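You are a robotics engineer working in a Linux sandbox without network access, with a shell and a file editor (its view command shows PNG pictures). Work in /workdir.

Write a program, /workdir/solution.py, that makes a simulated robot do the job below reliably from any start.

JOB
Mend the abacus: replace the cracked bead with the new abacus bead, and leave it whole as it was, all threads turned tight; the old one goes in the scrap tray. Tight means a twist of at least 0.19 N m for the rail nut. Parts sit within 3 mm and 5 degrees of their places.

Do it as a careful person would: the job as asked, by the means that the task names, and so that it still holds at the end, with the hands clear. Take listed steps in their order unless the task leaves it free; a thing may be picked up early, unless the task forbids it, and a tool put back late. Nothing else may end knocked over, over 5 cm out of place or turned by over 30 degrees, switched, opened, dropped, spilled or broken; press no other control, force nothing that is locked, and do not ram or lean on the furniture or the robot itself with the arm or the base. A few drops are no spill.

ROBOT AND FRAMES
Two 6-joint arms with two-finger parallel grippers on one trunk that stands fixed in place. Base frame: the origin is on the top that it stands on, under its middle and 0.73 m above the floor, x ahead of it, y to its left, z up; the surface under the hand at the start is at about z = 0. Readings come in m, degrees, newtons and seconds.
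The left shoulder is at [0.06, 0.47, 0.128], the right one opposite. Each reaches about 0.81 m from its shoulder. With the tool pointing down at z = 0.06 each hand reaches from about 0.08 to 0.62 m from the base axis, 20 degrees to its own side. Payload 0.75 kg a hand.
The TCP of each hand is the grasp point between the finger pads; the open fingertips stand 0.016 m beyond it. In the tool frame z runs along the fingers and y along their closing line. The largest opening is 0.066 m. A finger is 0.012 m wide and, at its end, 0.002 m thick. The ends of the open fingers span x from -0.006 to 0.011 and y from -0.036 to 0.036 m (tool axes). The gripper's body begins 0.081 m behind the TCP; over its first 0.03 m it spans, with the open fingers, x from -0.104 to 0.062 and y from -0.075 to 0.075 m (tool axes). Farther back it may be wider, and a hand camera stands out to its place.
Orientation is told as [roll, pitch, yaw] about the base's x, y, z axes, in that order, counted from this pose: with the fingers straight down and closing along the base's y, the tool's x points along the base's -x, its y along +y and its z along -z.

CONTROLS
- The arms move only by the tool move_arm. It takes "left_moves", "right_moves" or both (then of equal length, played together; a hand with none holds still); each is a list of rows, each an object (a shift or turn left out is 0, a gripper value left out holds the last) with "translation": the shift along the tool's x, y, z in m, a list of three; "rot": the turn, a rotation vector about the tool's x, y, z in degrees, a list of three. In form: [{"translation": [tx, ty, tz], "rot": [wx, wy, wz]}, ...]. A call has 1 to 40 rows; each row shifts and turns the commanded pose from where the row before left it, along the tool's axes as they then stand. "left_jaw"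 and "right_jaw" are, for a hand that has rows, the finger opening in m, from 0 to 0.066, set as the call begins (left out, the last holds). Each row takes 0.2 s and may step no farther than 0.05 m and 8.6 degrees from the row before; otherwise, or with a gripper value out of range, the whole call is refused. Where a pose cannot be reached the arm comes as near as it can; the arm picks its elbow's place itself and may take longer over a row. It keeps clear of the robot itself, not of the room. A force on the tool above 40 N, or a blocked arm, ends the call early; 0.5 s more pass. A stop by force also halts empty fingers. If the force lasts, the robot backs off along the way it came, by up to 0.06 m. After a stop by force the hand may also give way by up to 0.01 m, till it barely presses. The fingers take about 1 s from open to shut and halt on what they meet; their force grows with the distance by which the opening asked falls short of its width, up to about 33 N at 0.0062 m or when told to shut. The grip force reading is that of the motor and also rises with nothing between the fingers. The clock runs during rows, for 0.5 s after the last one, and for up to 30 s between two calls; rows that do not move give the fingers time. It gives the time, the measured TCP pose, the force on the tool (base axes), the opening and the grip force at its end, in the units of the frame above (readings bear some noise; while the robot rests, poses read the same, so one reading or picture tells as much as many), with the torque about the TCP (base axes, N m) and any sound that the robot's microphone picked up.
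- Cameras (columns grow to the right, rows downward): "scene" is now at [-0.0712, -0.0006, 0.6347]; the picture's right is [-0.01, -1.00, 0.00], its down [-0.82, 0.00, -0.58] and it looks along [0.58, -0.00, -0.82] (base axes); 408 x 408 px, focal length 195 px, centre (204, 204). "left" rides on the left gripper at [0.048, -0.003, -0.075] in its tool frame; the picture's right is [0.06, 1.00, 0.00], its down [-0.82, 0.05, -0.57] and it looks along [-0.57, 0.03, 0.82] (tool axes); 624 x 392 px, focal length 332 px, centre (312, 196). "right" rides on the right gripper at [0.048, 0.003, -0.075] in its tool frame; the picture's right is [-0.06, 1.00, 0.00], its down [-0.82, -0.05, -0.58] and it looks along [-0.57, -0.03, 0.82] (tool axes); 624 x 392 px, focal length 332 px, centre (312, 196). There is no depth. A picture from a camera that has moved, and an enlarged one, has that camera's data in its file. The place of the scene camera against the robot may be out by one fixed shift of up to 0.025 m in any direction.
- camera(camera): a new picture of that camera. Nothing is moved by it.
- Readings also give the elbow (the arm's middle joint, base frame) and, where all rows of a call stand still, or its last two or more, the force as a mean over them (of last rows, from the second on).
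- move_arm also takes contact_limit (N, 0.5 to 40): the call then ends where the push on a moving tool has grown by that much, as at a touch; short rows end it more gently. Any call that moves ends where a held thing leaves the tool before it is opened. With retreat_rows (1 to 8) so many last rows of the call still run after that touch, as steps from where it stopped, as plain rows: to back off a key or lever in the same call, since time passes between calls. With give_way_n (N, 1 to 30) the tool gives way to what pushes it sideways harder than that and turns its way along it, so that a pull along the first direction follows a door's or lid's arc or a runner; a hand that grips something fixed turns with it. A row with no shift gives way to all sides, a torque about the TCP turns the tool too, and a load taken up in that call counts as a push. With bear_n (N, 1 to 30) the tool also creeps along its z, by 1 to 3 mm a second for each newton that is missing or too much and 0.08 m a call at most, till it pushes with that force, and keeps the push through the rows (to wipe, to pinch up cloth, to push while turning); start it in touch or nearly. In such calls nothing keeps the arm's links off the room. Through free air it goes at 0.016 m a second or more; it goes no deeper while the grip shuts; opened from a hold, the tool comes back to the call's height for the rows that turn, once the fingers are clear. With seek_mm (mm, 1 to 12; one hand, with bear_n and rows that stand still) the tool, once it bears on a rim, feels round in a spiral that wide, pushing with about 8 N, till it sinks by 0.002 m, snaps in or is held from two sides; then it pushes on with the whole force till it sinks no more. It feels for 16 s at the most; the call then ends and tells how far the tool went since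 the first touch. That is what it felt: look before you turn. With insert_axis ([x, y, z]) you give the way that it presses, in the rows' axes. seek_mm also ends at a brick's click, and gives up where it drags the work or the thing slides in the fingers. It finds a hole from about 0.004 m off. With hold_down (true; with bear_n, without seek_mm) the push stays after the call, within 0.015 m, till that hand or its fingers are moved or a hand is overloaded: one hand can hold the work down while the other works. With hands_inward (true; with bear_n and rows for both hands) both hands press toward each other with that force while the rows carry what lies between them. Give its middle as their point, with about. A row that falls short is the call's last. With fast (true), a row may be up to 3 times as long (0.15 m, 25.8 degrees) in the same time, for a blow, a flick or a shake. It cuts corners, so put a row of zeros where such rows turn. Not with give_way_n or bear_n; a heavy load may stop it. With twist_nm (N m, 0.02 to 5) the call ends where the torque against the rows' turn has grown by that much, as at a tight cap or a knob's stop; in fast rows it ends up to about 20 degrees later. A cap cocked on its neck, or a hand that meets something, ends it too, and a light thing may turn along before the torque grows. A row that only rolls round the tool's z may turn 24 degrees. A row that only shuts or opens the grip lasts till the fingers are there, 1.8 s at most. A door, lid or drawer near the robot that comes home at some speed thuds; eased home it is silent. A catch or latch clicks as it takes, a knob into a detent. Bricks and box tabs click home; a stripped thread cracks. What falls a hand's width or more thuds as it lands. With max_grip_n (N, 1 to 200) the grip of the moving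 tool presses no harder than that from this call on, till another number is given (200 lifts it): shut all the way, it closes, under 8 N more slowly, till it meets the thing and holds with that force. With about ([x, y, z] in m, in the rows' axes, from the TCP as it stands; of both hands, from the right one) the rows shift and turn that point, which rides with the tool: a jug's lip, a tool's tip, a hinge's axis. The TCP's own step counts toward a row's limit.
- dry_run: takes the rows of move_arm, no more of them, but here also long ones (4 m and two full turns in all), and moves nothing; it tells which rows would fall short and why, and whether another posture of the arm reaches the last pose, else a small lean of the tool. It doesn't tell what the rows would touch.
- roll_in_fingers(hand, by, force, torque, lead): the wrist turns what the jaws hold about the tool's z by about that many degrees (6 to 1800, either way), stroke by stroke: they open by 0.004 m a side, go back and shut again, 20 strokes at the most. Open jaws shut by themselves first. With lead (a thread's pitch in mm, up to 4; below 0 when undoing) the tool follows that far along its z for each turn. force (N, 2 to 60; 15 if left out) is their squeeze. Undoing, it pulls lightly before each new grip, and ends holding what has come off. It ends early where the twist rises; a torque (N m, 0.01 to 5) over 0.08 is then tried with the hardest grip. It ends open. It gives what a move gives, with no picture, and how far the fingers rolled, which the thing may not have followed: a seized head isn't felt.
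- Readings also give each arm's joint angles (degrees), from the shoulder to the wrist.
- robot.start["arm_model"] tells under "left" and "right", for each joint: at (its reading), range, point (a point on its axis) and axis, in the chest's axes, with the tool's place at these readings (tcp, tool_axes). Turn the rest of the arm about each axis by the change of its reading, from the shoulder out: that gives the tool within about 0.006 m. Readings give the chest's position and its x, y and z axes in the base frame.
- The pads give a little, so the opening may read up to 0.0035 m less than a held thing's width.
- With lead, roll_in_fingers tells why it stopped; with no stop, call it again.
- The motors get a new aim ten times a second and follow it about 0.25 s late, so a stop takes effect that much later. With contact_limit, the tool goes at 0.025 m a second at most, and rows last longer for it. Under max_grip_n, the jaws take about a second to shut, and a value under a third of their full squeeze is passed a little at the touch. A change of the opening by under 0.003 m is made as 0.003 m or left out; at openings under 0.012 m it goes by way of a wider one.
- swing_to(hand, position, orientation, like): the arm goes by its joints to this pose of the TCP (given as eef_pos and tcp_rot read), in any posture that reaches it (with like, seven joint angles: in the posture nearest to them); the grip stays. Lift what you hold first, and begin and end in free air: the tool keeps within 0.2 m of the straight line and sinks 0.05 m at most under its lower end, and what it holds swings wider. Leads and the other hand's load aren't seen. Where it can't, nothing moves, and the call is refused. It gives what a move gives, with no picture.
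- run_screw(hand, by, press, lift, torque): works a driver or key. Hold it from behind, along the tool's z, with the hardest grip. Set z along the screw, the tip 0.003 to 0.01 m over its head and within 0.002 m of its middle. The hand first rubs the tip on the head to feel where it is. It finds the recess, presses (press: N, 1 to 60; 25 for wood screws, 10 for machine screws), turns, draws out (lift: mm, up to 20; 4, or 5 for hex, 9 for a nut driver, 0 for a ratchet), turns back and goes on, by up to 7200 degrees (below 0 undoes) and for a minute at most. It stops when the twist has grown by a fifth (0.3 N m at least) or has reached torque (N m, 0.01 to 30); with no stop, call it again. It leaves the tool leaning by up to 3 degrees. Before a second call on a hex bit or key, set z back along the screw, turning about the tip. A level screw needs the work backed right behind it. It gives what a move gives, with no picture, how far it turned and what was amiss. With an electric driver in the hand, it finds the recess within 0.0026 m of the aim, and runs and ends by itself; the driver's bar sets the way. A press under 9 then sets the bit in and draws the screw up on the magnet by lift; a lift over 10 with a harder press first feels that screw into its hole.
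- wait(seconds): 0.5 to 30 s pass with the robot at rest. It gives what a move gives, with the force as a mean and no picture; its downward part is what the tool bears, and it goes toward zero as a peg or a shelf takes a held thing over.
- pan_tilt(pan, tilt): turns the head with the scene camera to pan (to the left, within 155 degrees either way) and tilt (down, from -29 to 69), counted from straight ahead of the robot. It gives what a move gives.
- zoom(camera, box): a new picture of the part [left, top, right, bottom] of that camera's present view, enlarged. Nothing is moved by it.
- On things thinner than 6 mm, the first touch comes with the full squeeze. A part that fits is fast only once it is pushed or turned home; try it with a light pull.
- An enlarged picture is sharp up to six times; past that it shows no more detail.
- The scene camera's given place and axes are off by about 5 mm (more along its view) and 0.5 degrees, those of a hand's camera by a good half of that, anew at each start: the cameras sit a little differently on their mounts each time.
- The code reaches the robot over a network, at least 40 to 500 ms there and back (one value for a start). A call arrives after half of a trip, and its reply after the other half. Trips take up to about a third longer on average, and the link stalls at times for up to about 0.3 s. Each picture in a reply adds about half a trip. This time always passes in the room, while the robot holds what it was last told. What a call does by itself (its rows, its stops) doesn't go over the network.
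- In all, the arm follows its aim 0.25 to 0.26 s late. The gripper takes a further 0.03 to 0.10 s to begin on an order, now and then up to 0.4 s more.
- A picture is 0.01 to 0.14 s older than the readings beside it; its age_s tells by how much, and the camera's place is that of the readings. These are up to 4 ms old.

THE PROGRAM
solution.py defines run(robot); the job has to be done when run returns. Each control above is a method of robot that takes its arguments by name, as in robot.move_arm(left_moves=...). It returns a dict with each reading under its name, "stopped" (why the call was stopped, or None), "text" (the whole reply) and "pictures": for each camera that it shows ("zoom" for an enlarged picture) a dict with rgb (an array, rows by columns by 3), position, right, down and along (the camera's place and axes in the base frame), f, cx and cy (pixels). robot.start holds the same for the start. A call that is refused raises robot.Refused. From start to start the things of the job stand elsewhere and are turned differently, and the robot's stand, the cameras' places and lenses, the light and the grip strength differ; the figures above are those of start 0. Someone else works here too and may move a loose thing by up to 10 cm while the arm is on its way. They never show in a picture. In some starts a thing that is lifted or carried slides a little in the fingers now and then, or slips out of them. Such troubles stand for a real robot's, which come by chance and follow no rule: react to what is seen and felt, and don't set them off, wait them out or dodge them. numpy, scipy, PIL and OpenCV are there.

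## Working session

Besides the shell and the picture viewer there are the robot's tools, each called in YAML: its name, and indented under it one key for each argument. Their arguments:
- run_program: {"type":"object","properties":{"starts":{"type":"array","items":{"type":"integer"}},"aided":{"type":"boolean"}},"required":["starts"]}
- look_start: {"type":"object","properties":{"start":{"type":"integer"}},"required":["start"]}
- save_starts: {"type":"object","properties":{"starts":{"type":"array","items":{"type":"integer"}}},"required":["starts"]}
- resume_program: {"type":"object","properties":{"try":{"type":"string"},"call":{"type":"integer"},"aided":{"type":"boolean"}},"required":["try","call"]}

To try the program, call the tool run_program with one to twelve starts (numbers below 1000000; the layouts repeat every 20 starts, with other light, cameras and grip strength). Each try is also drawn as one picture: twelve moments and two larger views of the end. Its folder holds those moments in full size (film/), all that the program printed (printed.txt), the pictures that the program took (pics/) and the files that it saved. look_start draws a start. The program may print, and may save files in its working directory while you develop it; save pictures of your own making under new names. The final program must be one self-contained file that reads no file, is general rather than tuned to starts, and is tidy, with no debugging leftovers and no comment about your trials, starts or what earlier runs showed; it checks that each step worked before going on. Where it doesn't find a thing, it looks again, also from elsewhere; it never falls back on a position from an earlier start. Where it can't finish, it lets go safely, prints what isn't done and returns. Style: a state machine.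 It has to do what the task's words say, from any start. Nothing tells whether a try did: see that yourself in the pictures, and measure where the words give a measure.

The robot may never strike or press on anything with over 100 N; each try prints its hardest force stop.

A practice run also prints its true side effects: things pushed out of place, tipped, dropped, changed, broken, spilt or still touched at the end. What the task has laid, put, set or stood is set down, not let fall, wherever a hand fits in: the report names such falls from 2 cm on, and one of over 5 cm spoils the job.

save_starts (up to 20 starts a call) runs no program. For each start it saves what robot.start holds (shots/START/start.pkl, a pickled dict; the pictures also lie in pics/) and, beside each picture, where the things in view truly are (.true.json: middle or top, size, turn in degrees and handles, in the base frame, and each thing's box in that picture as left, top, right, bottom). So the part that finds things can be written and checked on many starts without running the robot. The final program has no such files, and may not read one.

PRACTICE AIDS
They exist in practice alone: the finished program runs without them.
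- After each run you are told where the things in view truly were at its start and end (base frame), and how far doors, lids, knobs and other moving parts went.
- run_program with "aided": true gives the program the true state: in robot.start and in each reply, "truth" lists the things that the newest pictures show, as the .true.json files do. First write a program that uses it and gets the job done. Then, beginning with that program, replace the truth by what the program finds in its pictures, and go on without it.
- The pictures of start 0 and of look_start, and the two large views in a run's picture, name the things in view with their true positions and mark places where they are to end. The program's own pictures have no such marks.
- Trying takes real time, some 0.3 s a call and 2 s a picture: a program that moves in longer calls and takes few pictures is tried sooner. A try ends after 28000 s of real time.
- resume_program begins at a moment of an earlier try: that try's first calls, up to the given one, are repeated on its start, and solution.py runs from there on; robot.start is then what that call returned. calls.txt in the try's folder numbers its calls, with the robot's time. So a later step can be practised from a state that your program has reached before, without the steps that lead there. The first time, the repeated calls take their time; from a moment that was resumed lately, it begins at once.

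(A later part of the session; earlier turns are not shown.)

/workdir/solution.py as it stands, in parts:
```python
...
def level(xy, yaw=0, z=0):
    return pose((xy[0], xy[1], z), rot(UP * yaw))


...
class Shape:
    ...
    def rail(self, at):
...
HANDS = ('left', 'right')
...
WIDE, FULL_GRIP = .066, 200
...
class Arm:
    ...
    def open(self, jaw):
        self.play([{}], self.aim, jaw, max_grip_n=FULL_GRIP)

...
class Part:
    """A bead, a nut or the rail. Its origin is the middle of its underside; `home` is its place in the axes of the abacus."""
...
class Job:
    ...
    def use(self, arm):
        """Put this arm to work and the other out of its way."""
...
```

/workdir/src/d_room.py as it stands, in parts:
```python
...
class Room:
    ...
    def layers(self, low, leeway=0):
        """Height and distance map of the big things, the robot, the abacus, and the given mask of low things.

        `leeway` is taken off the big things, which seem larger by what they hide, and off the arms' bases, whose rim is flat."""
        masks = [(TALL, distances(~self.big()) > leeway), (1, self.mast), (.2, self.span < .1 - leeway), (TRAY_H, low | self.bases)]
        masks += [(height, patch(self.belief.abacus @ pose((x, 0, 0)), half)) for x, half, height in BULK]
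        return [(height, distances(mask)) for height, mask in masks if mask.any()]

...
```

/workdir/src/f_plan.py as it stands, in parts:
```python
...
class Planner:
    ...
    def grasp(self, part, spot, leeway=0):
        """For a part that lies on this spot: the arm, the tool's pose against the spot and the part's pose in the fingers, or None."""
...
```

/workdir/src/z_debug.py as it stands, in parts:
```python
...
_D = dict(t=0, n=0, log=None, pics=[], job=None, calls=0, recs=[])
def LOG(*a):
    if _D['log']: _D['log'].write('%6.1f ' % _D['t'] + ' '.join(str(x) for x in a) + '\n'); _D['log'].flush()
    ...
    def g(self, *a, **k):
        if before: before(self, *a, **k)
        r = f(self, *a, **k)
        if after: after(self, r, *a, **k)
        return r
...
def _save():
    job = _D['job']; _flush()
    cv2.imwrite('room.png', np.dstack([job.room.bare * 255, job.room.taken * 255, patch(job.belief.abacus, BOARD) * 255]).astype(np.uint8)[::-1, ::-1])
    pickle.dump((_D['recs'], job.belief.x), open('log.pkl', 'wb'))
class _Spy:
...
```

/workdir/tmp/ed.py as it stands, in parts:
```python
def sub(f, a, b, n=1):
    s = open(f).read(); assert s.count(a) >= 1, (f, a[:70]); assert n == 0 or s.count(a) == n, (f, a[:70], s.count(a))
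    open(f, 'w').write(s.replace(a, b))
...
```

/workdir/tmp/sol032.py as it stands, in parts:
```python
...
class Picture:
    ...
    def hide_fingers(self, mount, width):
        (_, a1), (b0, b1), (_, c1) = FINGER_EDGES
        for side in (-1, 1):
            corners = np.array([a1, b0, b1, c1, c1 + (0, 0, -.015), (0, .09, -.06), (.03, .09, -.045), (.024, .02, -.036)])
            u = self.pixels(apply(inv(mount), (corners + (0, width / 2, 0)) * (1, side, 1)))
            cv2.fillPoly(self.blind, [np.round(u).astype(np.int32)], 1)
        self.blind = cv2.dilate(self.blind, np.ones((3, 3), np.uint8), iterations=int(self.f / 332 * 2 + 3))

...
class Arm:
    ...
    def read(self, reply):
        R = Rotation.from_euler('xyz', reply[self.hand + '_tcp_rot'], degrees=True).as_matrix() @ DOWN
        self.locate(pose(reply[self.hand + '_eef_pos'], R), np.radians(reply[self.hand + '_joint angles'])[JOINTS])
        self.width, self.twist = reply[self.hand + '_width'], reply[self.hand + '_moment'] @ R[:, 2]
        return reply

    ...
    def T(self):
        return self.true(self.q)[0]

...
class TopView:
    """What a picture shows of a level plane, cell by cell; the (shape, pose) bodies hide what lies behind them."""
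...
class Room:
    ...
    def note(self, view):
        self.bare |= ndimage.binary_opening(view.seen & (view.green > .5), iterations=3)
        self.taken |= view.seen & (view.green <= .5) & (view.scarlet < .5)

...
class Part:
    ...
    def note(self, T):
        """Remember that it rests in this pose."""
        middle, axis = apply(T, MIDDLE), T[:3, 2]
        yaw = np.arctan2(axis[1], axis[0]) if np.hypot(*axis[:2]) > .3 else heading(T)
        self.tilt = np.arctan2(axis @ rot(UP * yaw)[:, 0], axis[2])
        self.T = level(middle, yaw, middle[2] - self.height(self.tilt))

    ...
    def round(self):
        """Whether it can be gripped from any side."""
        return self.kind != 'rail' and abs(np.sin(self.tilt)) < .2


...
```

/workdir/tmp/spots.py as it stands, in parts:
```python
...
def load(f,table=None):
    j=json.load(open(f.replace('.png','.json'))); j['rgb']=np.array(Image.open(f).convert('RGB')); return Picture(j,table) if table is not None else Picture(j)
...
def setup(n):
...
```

```bash
cd /workdir; tail -32 runs/029_start126/solution.py; head -5 runs/029_start126/calls.txt; tail -3 runs/029_start126/calls.txt; tail -22 src/z_debug.py; cat build.sh
```

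```text
def run(robot):
    def show(r):
        t = r.get('truth') or []
        t = t.get('things', []) if isinstance(t, dict) else t
        print([(x['name'][-4:], x.get('centre'), x.get('tilt')) for x in t if any(k in x['name'] for k in ('nut', 'rail'))], r.get('left_eef_pos'), r.get('left_width'), r.get('left_force'), r.get('stopped'))
    show(robot.start); show(robot.wait(seconds=.5)); robot.camera(camera='left')
    for k in range(7):
        show(robot.move_arm(left_moves=[{'translation': [0, 0, -.003]}, {}, {}])); robot.camera(camera='left')
1 0.9 s swing_to
2 3.7 s move_arm
3 4.0 s camera
4 5.1 s swing_to
5 9.8 s move_arm
167 288.5 s camera
168 290.0 s move_arm
169 290.2 s camera
    job = _D['job']; _flush()
    cv2.imwrite('room.png', np.dstack([job.room.bare * 255, job.room.taken * 255, patch(job.belief.abacus, BOARD) * 255]).astype(np.uint8)[::-1, ::-1])
    pickle.dump((_D['recs'], job.belief.x), open('log.pkl', 'wb'))
class _Spy:
    def __init__(s, r): s._r = r
    def __getattr__(s, k): return getattr(s._r, k)
    def camera(s, **k):
        r = s._r.camera(**k); t = r.get('truth') or []
        _D['truth'] = t = t.get('things', []) if isinstance(t, dict) else t
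        arm = _D['job'].arm
        odd = [(x['name'][-9:], *(int(1000 * v) for v in x['centre']), x.get('tilt')) for x in t if any(k in x['name'] for k in ('bead', 'nut', 'rail')) and 'centre' in x
               and (x['centre'][2] < .024 or (x.get('tilt') or 0) > 12) and not (arm and arm.load and np.linalg.norm(arm.T[:3, 3] - x['centre']) < .03)]
        new = [o for o in odd if not any(o[0] == p[0] and np.abs(np.subtract(o[1:], p[1:])).max() < 5 for p in _D.setdefault('seen', []))]
        _D['seen'] = _D.get('seen', []) + new
        if new: LOG('      TRUTH', new)
        return r
def run(robot):
    _D['log'] = open('log.txt', 'w'); _D['job'] = job = Job(_Spy(robot))
    try: job.run()
    except Exception as e: LOG(traceback.format_exc()); print('cap' if 'time cap' in str(e) else traceback.format_exc()[-700:])
    finally: _save()
    print('t %.0f stops %d' % (_D['t'], job.stops))
#!/bin/sh
# ./build.sh            -> final program;  ./build.sh src/z_debug.py [more] -> with logging
cd /workdir; cat src/[a-g]_*.py "$@" > solution.py; python3 -m py_compile solution.py
```

```bash
cd /workdir; python3 - <<'EOF'
import pickle,numpy as np
s=pickle.load(open('shots/6/start.pkl','rb'))
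m={h:{k:(np.asarray(v).tolist()) for k,v in s['arm_model'][h].items()} for h in ('left','right')}
open('src/x_rail.py','w').write('''

# ================= development only: go on from a dropped rail
MODEL = %r
class Trial(Job):
    def inspect(self):
        eyes = self.eyes; self.use(self.worker)
        self.cracked = Part('cracked', 'cracked bead', (0, 0, 0), 'tray')
        self.assembly = [eyes.beads[0, 1], eyes.rail]
        for part in eyes.parts: part.arm = self.worker
        eyes.rail.where, eyes.rail.T = 'lost', level((.25, .38), 1.4)
        return self.choose
    def check(self):
        return self.finish
def run(robot):
    _D['log'] = open('log.txt', 'w'); _D['cap'] = 1000
    class R(_Spy):
        def camera(s, **k): return _Spy.camera(s, **k) if _D['job'] else s._r.camera(**k)
    r = R(robot)
    start = dict(robot.move_arm(left_moves=[{}] * 6, right_moves=[{}] * 6, left_jaw=WIDE, right_jaw=WIDE, max_grip_n=200))
    start['arm_model'] = MODEL; start.setdefault('chest position', %r)
    start['pictures'] = {h: robot.camera(camera=h)['pictures'][h] for h in HANDS}
    r.start = start
    _D['job'] = job = Trial(r)
    job.eyes.rail.where = 'gone'
    for nut, xy in zip(job.eyes.nuts, ((.276, .303), (.14, .21))): nut.where, nut.T = 'lying', level(xy)
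    try: job.run()
    except Exception as e: LOG(traceback.format_exc()); print(traceback.format_exc()[-700:])
    finally: _save()
    print('t %%.0f stops %%d' %% (_D['t'], job.stops))
''' % (m, list(s['chest position'])))
EOF
./build.sh src/z_debug.py src/x_rail.py; sed -n 70,80p src/z_debug.py | cut -c1-250; python3 - <<'EOF'
# smoke test of the hook's set-up
import sys,pickle; sys.path.insert(0,'/workdir')
import os; os.chdir('/workdir/tmp')
import solution as S
s=pickle.load(open('/workdir/shots/6/start.pkl','rb'))
class Rb:
    class Refused(Exception): pass
    start={}
    def move_arm(self,**k): return {k:v for k,v in s.items() if k not in('arm_model','pictures')}|{'stopped':None}
    def camera(self,camera): return {'pictures':{camera:s['pictures'][camera]}}
    def swing_to(self,**k): raise KeyError('got to the first move')
S.run(Rb())
EOF
grep -n "rail\|near\|far" runs/031_start146/printed.txt | head -3; sed -n 384,394p runs/031_start146/calls.txt
```

```text
_wrap(Eyes, 'scan', lambda s, r, *a: LOG('    scan v%03d tray' % _D['n'], None if s.tray is None else _mm(s.tray[:2, 3]), [(p.name, _mm(p.T[:2, 3])) for p in s.those('lying')]))
_wrap(Eyes, 'in_tray', lambda s, r, *a: LOG('    in_tray', r))
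def _state(name):
    def before(s):
        if name != 'choose': LOG(name.upper(), s.part.name if s.part else '', s.arm.hand if s.arm else '')
    _wrap(Job, name, None, before)
for _n in 'survey inspect resight search unscrew lift_nut look_closer doubt rule_out make_room take_off set_down pick_up scrap put_on screw_on tighten recover check finish report'.split(): _state(_n)
def _save():
    job = _D['job']; _flush()
    cv2.imwrite('room.png', np.dstack([job.room.bare * 255, job.room.taken * 255, patch(job.belief.abacus, BOARD) * 255]).astype(np.uint8)[::-1, ::-1])
    pickle.dump((_D['recs'], job.belief.x), open('log.pkl', 'wb'))
2048, in g
    r = f(self, *a, **k)
  File "/workdir/solution.py", line 1615, in survey
    arm.set_aim()
    ~~~~~~~~~~~^^
  File "/workdir/solution.py", line 2048, in g
    r = f(self, *a, **k)
  File "/workdir/solution.py", line 693, in set_aim
    self.read(self.robot.swing_to(hand=self.hand, position=T[:3, 3].tolist(), orientation=angles.tolist(),
              ~~~~~~~~~~~~~~~~~~~^^^^^^^^^^^^^^^^^^^^^^^^^^^^^^^^^^^^^^^^^^^^^^^^^^^^^^^^^^^^^^^^^^^^^^^^^
                                  like=np.insert(np.degrees(aim), 2, 0).tolist()))
                                  ^^^^^^^^^^^^^^^^^^^^^^^^^^^^^^^^^^^^^^^^^^^^^^^
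  File "<stdin>", line 11, in swing_to
KeyError: 'got to the first move'

t 0 stops 0
1:Interrupted in put_on (rail): stopped in row 6 (left hand): the held thing left the tool
2:Not done: the rail was not found within reach; the rail is not in its place; the near rail nut is not in its place; the far rail nut is not in its place.
384 592.0 s move_arm
385 593.8 s move_arm
386 593.9 s camera
387 596.0 s move_arm
388 597.0 s wait
389 598.2 s wait
390 599.6 s move_arm
391 601.0 s move_arm
392 601.8 s swing_to
393 603.4 s move_arm
394 603.5 s camera
```

resume_program:
  try: "031_start146"
  call: 392
  aided: true

```text
start 146: the program ran to its end; ended at 824 s after 143 calls; force stops 0; side effects: none; picture: runs/032_start146/film.png
truly, at the start (base frame, m): abacus beam middle [0.238, 0.1, 0.059], turned -90.0 degrees; abacus bead middle [0.238, 0.168, 0.125], turned -90.0 degrees; abacus bead middle [0.238, 0.134, 0.125], turned -90.0 degrees; abacus bead middle [0.328, 0.257, 0.009], turned 106.0 degrees; abacus bead middle [0.238, 0.1, 0.125], turned -90.0 degrees; abacus bead middle [0.238, 0.066, 0.125], turned -90.0 degrees; abacus bead middle [0.238, 0.032, 0.125], turned -90.0 degrees; abacus rail middle [0.238, 0.1, 0.156], turned -90.0 degrees; rail nut middle [0.238, 0.196, 0.17], turned -90.0 degrees; rail nut middle [0.238, 0.004, 0.17], turned -90.0 degrees; soroban scrap top [0.274, -0.142, 0.004], turned -155.0 degrees; abacus frame middle [0.238, 0.1, 0.091], turned -90.0 degrees; leaflet middle [0.499, 0.278, 0.133], turned -98.0 degrees; scrap tray middle [0.274, -0.142, 0.013], turned -155.0 degrees
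truly, at the end (base frame, m): abacus beam middle [0.238, 0.1, 0.059], turned -90.0 degrees; abacus bead middle [0.238, 0.168, 0.125], turned -90.0 degrees; abacus bead middle [0.238, 0.134, 0.125], turned -90.0 degrees; abacus bead middle [0.238, 0.099, 0.125], turned -136.0 degrees; abacus bead middle [0.238, 0.065, 0.125], turned -90.0 degrees; abacus bead middle [0.238, 0.032, 0.125], turned -90.0 degrees; abacus rail middle [0.238, 0.099, 0.156], turned 90.0 degrees; rail nut middle [0.259, 0.32, 0.008], turned 118.0 degrees; rail nut middle [0.132, 0.224, 0.008], turned -96.0 degrees; cracked bead middle [0.271, -0.158, 0.013], turned -66.0 degrees; soroban scrap top [0.273, -0.141, 0.004], turned -155.0 degrees; leaflet middle [0.499, 0.278, 0.133], turned -98.0 degrees; abacus frame middle [0.238, 0.1, 0.091], turned -90.0 degrees; scrap tray middle [0.273, -0.141, 0.013], turned -155.0 degrees
The abacus is mended, its nuts held against 0.00 and 0.00 N m, and the cracked bead is in the scrap tray.
t 824 stops 0
```

```bash
cd /workdir; grep -v "fit v\|like \|scan v" runs/032_start146/log.txt | cut -c1-170 | tail -90
```

```text
 720.8    TEXT left hand out of reach, approached as far as the arm can: row 5 (row 5: the arm would meet the robot's body; short by 0.007 m and 0.0 degrees)
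 720.8     line [210. 468.  19.] miss [ -1.4    4.08 -36.59] [ 0.05 -0.21  0.65]
 720.8     settle lag35 0.0s [ -1.4    4.08 -36.59] -> [ -1.4    4.08 -36.59] [ 0.05 -0.21  0.65]
 722.4     shut () w 0.0 z 55.9
 724.7     line [210. 468.  59.] miss [ -1.14   6.23 -37.18] [ 0.84 -0.48  0.57]
 724.7 PICK_UP rail left
 724.7     grasp rail {} [209.57 465.     0.  ] tilt -0 None
 724.7 LOOK_CLOSER rail left
 730.9    TEXT left hand out of reach, approached as far as the arm can: row 26 (row 26: joint 5 at its end (1 is at the shoulder); short by 0.002 m and 4.0 degrees)
 731.7     set_aim [0. 0. 0. 0. 0. 0.]
 734.5     line [209. 469. 230.] miss [ 0.55  1.11 -0.82] [-0.    0.34  0.16]
 734.5    travel left [209. 469. 230.] yaw -15 lean 17 top 310 miss [ 0.55  1.11 -0.82]
 734.5     lying True [211.6  463.18   0.  ] yaw 78.5 tilt 0
 734.5 PICK_UP rail left
 734.5     grasp rail {} [211.6  463.18   0.  ] tilt 0 None
 734.5     grasp rail {'leeway': 0.03} [211.6  463.18   0.  ] tilt 0 ('left', 'lean 37', array([ 7.01,  0.  , 16.89]))
 743.0    TEXT left hand out of reach, approached as far as the arm can: row 31 (row 31: the arm would meet the robot's body; short by 0.026 m and 0.0 degrees)
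 743.9     set_aim [0. 0. 0. 0. 0. 0.]
 745.1     line [213. 470.  57.] miss [-0.51 -0.06  0.59] [ 0.04 -0.25  0.28]
 745.1    travel left [213. 470.  57.] yaw 78 lean 37 top 310 miss [-0.51 -0.06  0.59]
 745.1     lying True [209.89 462.97   0.  ] yaw 78.8 tilt 0
 746.6    TEXT left hand out of reach, approached as far as the arm can: row 2 (row 2: the arm would meet the robot's body; short by 0.007 m and 0.0 degrees)
 746.6     line [211. 470.  31.] miss [ -1.95  -0.01 -20.93] [ 0.01 -0.26  0.39]
 746.6     settle lag17 0.0s [ -1.95  -0.01 -20.93] -> [ -1.95  -0.01 -20.93] [ 0.01 -0.26  0.39]
 746.6     lying True [209.96 462.75   0.  ] yaw 78.8 tilt 0
 748.4    TEXT left hand out of reach, approached as far as the arm can: row 4 (row 4: the arm would meet the robot's body; short by 0.007 m and 0.0 degrees)
 748.4     line [211. 470.  17.] miss [ -2.09   0.11 -35.54] [ 0.01 -0.26  0.1 ]
 748.4     settle lag34 0.0s [ -2.09   0.11 -35.54] -> [ -2.09   0.11 -35.54] [ 0.01 -0.26  0.1 ]
 750.1     shut () w 0.0 z 52.3
 752.3     line [211. 470.  57.] miss [  3.29   5.47 -30.39] [ 1.22 -0.98 -0.08]
 752.3 PICK_UP rail left
 752.3     grasp rail {} [209.96 462.75   0.  ] tilt 0 None
 752.3 LOOK_CLOSER rail left
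 756.4    TEXT left hand out of reach, approached as far as the arm can: row 16 (row 16: joint 5 at its end (1 is at the shoulder); short by 0.002 m and 6.0 degrees)
 757.2     set_aim [0. 0. 0. 0. 0. 0.]
 760.3     line [208. 466. 230.] miss [0.62 0.18 0.15] [-0.3   0.17 -0.25]
 760.3    travel left [208. 466. 230.] yaw 15 lean 17 top 310 miss [0.62 0.18 0.15]
 760.3     lying True [211.68 463.44   0.  ] yaw 78.5 tilt 0
 760.3 PICK_UP rail left
 760.3     grasp rail {} [211.68 463.44   0.  ] tilt 0 None
 760.3     grasp rail {'leeway': 0.03} [211.68 463.44   0.  ] tilt 0 ('left', 'lean 0', array([82. ,  0. , 17.5]))
 766.4    travel left [228. 544.  58.] yaw 79 lean 1 top 229 miss [ 0.56 -0.18  1.02]
 766.4     lying True [211.52 461.95   0.  ] yaw 78.9 tilt 0
 768.3     line [227. 542.  32.] miss [-0.43  0.55 -0.4 ] [ 0.12 -0.01 -0.41]
 768.3     settle lag0 0.0s [-0.43  0.55 -0.4 ] -> [-0.43  0.55 -0.4 ] [ 0.12 -0.01 -0.41]
 768.3     lying True [211.01 461.82   0.  ] yaw 78.8 tilt 0
 770.0     line [227. 542.  17.] miss [-1.64 -1.1  -1.16] [ 0.06 -0.03  0.47]
 773.3     settle lag3 3.3s [-1.64 -1.1  -1.16] -> [0.04 0.34 0.06] [0.07 0.57 0.37]
 774.9     shut () w 0.029 z 17.1
 776.8     line [227. 542.  57.] miss [2.65 0.66 1.85] [ 0.03 -0.32 -0.04]
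 776.8       TRUTH [('acus rail', 208, 465, 46, 179)]
 776.8     gauge True [78.53 -0.29  0.09] [-0.33  0.07 -0.24]
 776.8 SET_DOWN rail left
 782.5    travel left [348. 550.  58.] yaw 60 lean 0 top 215 miss [2.23 0.85 2.87]
 782.5       TRUTH [('acus rail', 305, 481, 45, 179)]
 782.5     gauge True [78.44 -0.24 -0.25] [-0.42  0.38 -0.22]
 784.8     line [348. 550.  16.] miss [ 2.06 -0.6  -1.55] [ 0.08 -0.46  0.19]
 788.1     line [347. 551.  57.] miss [ 3.17 -2.14 -1.43] [ 0.03  0.06 -0.25]
 788.1       TRUTH [('acus rail', 305, 483, 7, 180)]
 788.1     lying True [306.03 479.64   0.  ] yaw 59.7 tilt 0
 788.1 PICK_UP rail left
 788.1     grasp rail {} [306.03 479.64   0.  ] tilt 0 ('left', 'lean 0', array([ 2. ,  0. , 17.5]))
 790.8    travel left [307. 481.  57.] yaw 60 lean 0 top 60 miss [-0.14 -0.29  0.38]
 790.8     lying True [304.85 480.02   0.  ] yaw 59.7 tilt 0
 792.8     line [306. 482.  32.] miss [ 0.2  -2.05  0.06] [-0.25 -0.09  0.16]
 792.8     settle lag0 0.0s [ 0.2  -2.05  0.06] -> [ 0.2  -2.05  0.06] [-0.25 -0.09  0.16]
 792.8     lying True [305.05 479.99   0.  ] yaw 59.8 tilt 0
 794.3     line [306. 482.  17.] miss [ 0.16 -0.59 -0.92] [ 0.15 -0.11 -0.14]
 794.3     settle lag1 0.0s [ 0.16 -0.59 -0.92] -> [ 0.16 -0.59 -0.92] [ 0.15 -0.11 -0.14]
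 795.9     shut () w 0.0295 z 17.4
 797.7     line [306. 482.  57.] miss [ 0.92  1.28 -0.83] [-0.23  0.15 -0.08]
 797.7     gauge True [-0.45 -0.02  0.31] [ 0.07 -0.02 -0.01]
 797.7 PUT_ON rail left
 805.3    travel left [207.  95. 208.] yaw -90 lean 0 top 215 miss [0.28 0.4  1.  ]
 805.3     gauge True [-0.4  -0.03  0.28] [ 0.14 -0.04  0.02]
 805.3     sight True [238.94  97.25] 270.29
 807.3     line [239.  96. 201.] miss [ 0.27 -0.55 -0.33] [ 0.02 -0.14  0.11]
 807.3     gauge True [-0.47 -0.02  0.39] [ 0.11 -0.09  0.02]
 814.3     settle lag1 7.0s [ 0.65 -0.85 -5.69] -> [ 0.49 -0.61  0.36] [-1.11 -0.73 -0.  ]
 815.5     line [239.  96. 188.] miss [-0.03  0.75  1.41] [-0.33 -0.21 -0.05]
 815.5     slide True 0.0s [-0.03  0.75  5.41] -> [-0.03  0.75  5.41] [-0.33 -0.21 -0.05]
 815.5     gauge True [-0.42 -0.04  0.32] [ 0.15 -0.05  0.  ]
 815.5     on_frame None belief [  0.74  -0.33 168.82]
 817.7     line [239.  96. 165.] miss [-0.38  0.23 -1.59] [ 0.21  0.16 -0.06]
 817.7     gauge True [-0.4  -0.03  0.29] [ 0.06 -0.02  0.01]
 817.7     on_frame None belief [  0.11   0.11 148.87]
 820.7     line [239.  96. 203.] miss [-0.29  0.22  1.09] [-0.4  -0.12  0.05]
 820.7 FINISH  left
 824.0    travel left [250. 420. 320.] yaw -17 lean 1 top 320 miss [-1.59  0.2  -2.65]
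 824.0 REPORT  left
```

View /workdir/runs/032_start146/film.png

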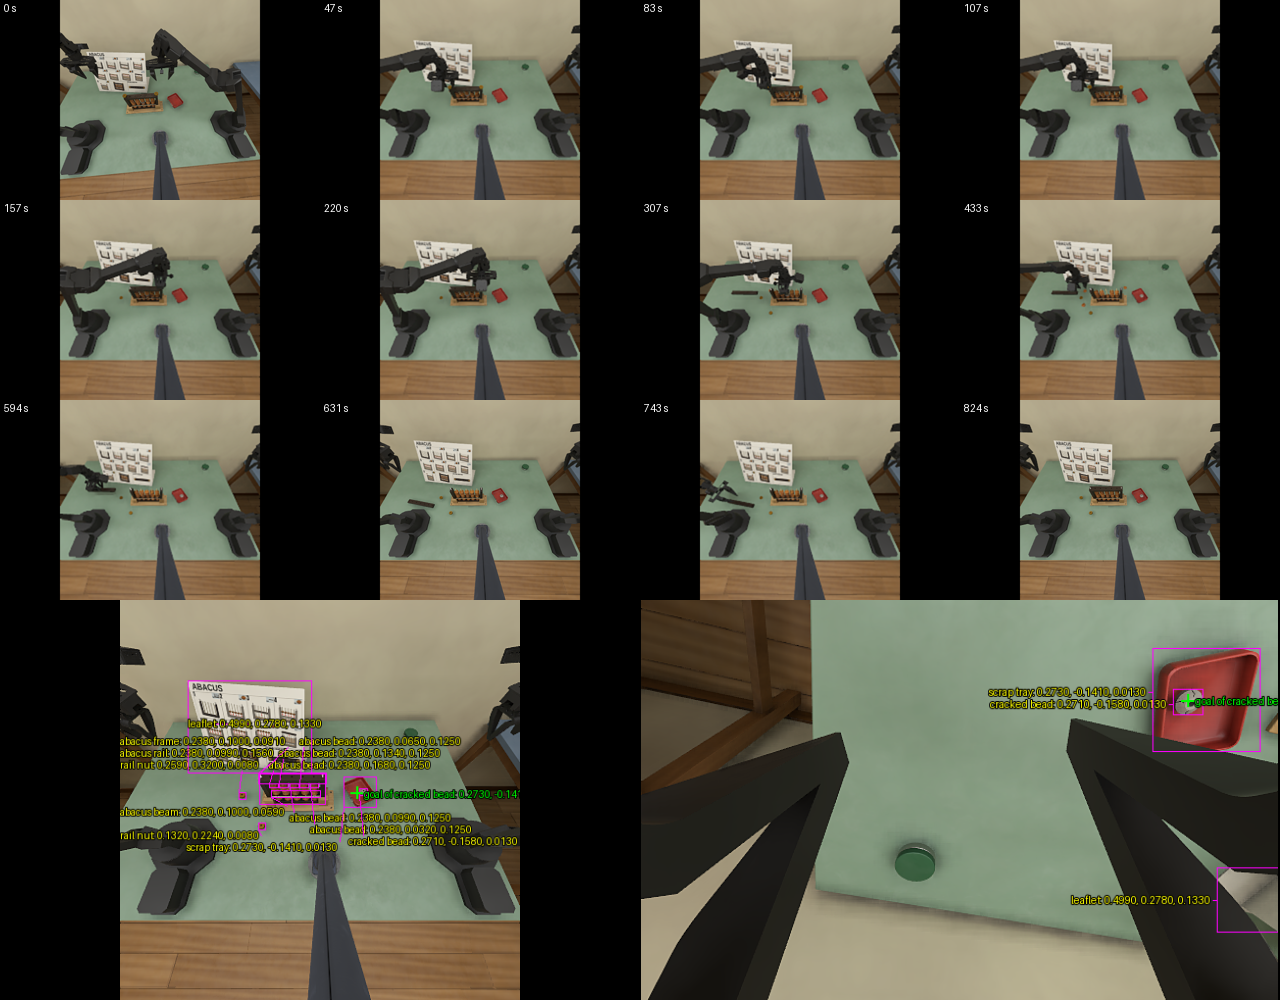

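```bash
cd /workdir; ./build.sh; grep "grasp rail {'lee\|shut" runs/032_start146/log.txt | cut -c1-150; cat > tmp/rail146d.py <<'EOF'
import sys; sys.argv=['x','solution']
exec(open('tmp/spots.py').read().split("if __name__")[0])
job,w=setup(6); eyes,plan,room=job.eyes,job.plan,job.room; rail=eyes.rail; rail.where='lying'; rail.sure=True
for n in ('440_left','444_left'):
    p=load(f'runs/031_start146/pics/{n}.png'); p.hide_fingers(w.told_mount,WIDE); room.note(TopView(p,p.told,[(eyes.bulk,job.belief.abacus)],0))
span=room.span.copy()
for r in (.07,.08,.085,.09):
  room.span=span-(r-.07); o=[]
  for x,yaw in ((.2116,78.5),(.21,78.8),(.207,80),(.2,80),(.19,80),(.207,-100),(.207,90),(.207,100)):
    rail.T=level((x,.463),np.radians(yaw)); g=plan.grasp(rail,rail.T,leeway=.03)
    o.append(g and (round(g[1][0,3]*1000),round(np.degrees(np.arccos(-g[1][2,2]))),round(1000*np.hypot(*((rail.T@g[1])[:2,3]-w.chain.shoulder[:2])))))
  print(r,*o)
EOF
OMP_NUM_THREADS=1 python3 tmp/rail146d.py
```

```text
 634.1     grasp rail {'leeway': 0.03} [209.24 462.88   0.  ] tilt 0 ('left', 'lean 37', array([ 7.01,  0.  , 16.89]))
 649.1     shut () w 0.0 z 55.3
 659.3     grasp rail {'leeway': 0.03} [210.14 462.79   0.  ] tilt 0 ('left', 'lean 37', array([ 7.01,  0.  , 16.89]))
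 674.1     shut () w 0.0 z 55.3
 684.1     grasp rail {'leeway': 0.03} [210.9  463.14   0.  ] tilt 0 ('left', 'lean 20', array([44.96,  0.  , 17.64]))
 696.2     shut () w 0.0 z 35.2
 705.7     grasp rail {'leeway': 0.03} [211.08 463.25   0.  ] tilt 0 ('left', 'lean 30', array([ 2.77, -0.  , 19.29]))
 722.4     shut () w 0.0 z 55.9
 734.5     grasp rail {'leeway': 0.03} [211.6  463.18   0.  ] tilt 0 ('left', 'lean 37', array([ 7.01,  0.  , 16.89]))
 750.1     shut () w 0.0 z 52.3
 760.3     grasp rail {'leeway': 0.03} [211.68 463.44   0.  ] tilt 0 ('left', 'lean 0', array([82. ,  0. , 17.5]))
 774.9     shut () w 0.029 z 17.1
 795.9     shut () w 0.0295 z 17.4
0.07 (7, 37, 153) (7, 37, 151) (6, 30, 148) (84, 10, 172) (-87, 37, 148) (47, 37, 149) (-47, 37, 157) (-7, 37, 149)
0.08 (7, 37, 153) (84, 10, 182) (84, 10, 178) (-87, 37, 156) (-87, 37, 148) (87, 37, 161) (-47, 37, 157) (-47, 37, 164)
0.085 (84, 10, 184) (84, 10, 182) (-87, 37, 161) (-87, 37, 156) (-87, 37, 148) (87, 37, 161) (-86, 30, 174) (-47, 37, 164)
0.09 (84, 10, 184) (-87, 37, 162) (-87, 37, 161) (-87, 37, 156) None (87, 37, 161) (-87, 37, 175) (-47, 37, 164)
```

```bash
cd /workdir; python3 - <<'EOF'
import sys; sys.path.insert(0,'tmp')
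from ed import sub
sub('src/d_room.py','(.2, self.span < .1 - leeway)','(.2, self.span < .1 - leeway / 2)')
sub('src/d_room.py',"`leeway` is taken off the big things, which seem larger by what they hide, and off the arms' bases, whose rim is flat.",
    "`leeway` is taken off the big things, which seem larger by what they hide, and half of it off the arms' bases, whose rim is flat.")
EOF
./build.sh; cp solution.py tmp/sol033.py; mkdir -p tmp/src_033; cp src/[a-g]_*.py tmp/src_033/; diff tmp/sol031.py solution.py; grep -c "LOG\|Trial\|open(" solution.py; grep -n "LOG\|Trial\| open(" solution.py | head; OMP_NUM_THREADS=1 python3 tmp/spots.py solution tmp/c1.png 4,6,8,12,18
```

```text
940,941c940,941
<         The big things seem larger than they are, by what they hide; `leeway` is taken off their outline."""
<         masks = [(TALL, distances(~self.big()) > leeway), (1, self.mast), (.2, self.bases), (TRAY_H, low)]
---
>         `leeway` is taken off the big things, which seem larger by what they hide, and half of it off the arms' bases, whose rim is flat."""
>         masks = [(TALL, distances(~self.big()) > leeway), (1, self.mast), (.2, self.span < .1 - leeway / 2), (TRAY_H, low | self.bases)]
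1389a1390,1391
>         ahead = spots[:, 0, 3]      # the hands have little room close to the robot, and little reach far from it
>         costs += 7 * np.abs(ahead - np.clip(ahead, .19 if part.kind == 'rail' else .164, .52))
11
721:    def open(self, jaw):
4 [293.  -0.] 244,207 244,-208 260,-304 180,-160 516,-176 | new right 436,-304
6 [237.  88.] 276,303 372,-16 308,463 340,111 212,287
8 [238.  93.] 260,303 388,79 404,0 468,47 276,368 | cr 261,-146 | new left 340,128
12 [233.  51.] 228,272 196,-160 292,335 164,256 356,95 | cr 389,-82 | new right 356,-32
18 [292. 153.] 180,256 180,159 516,175 404,159 404,79 | new NOGRASP
```

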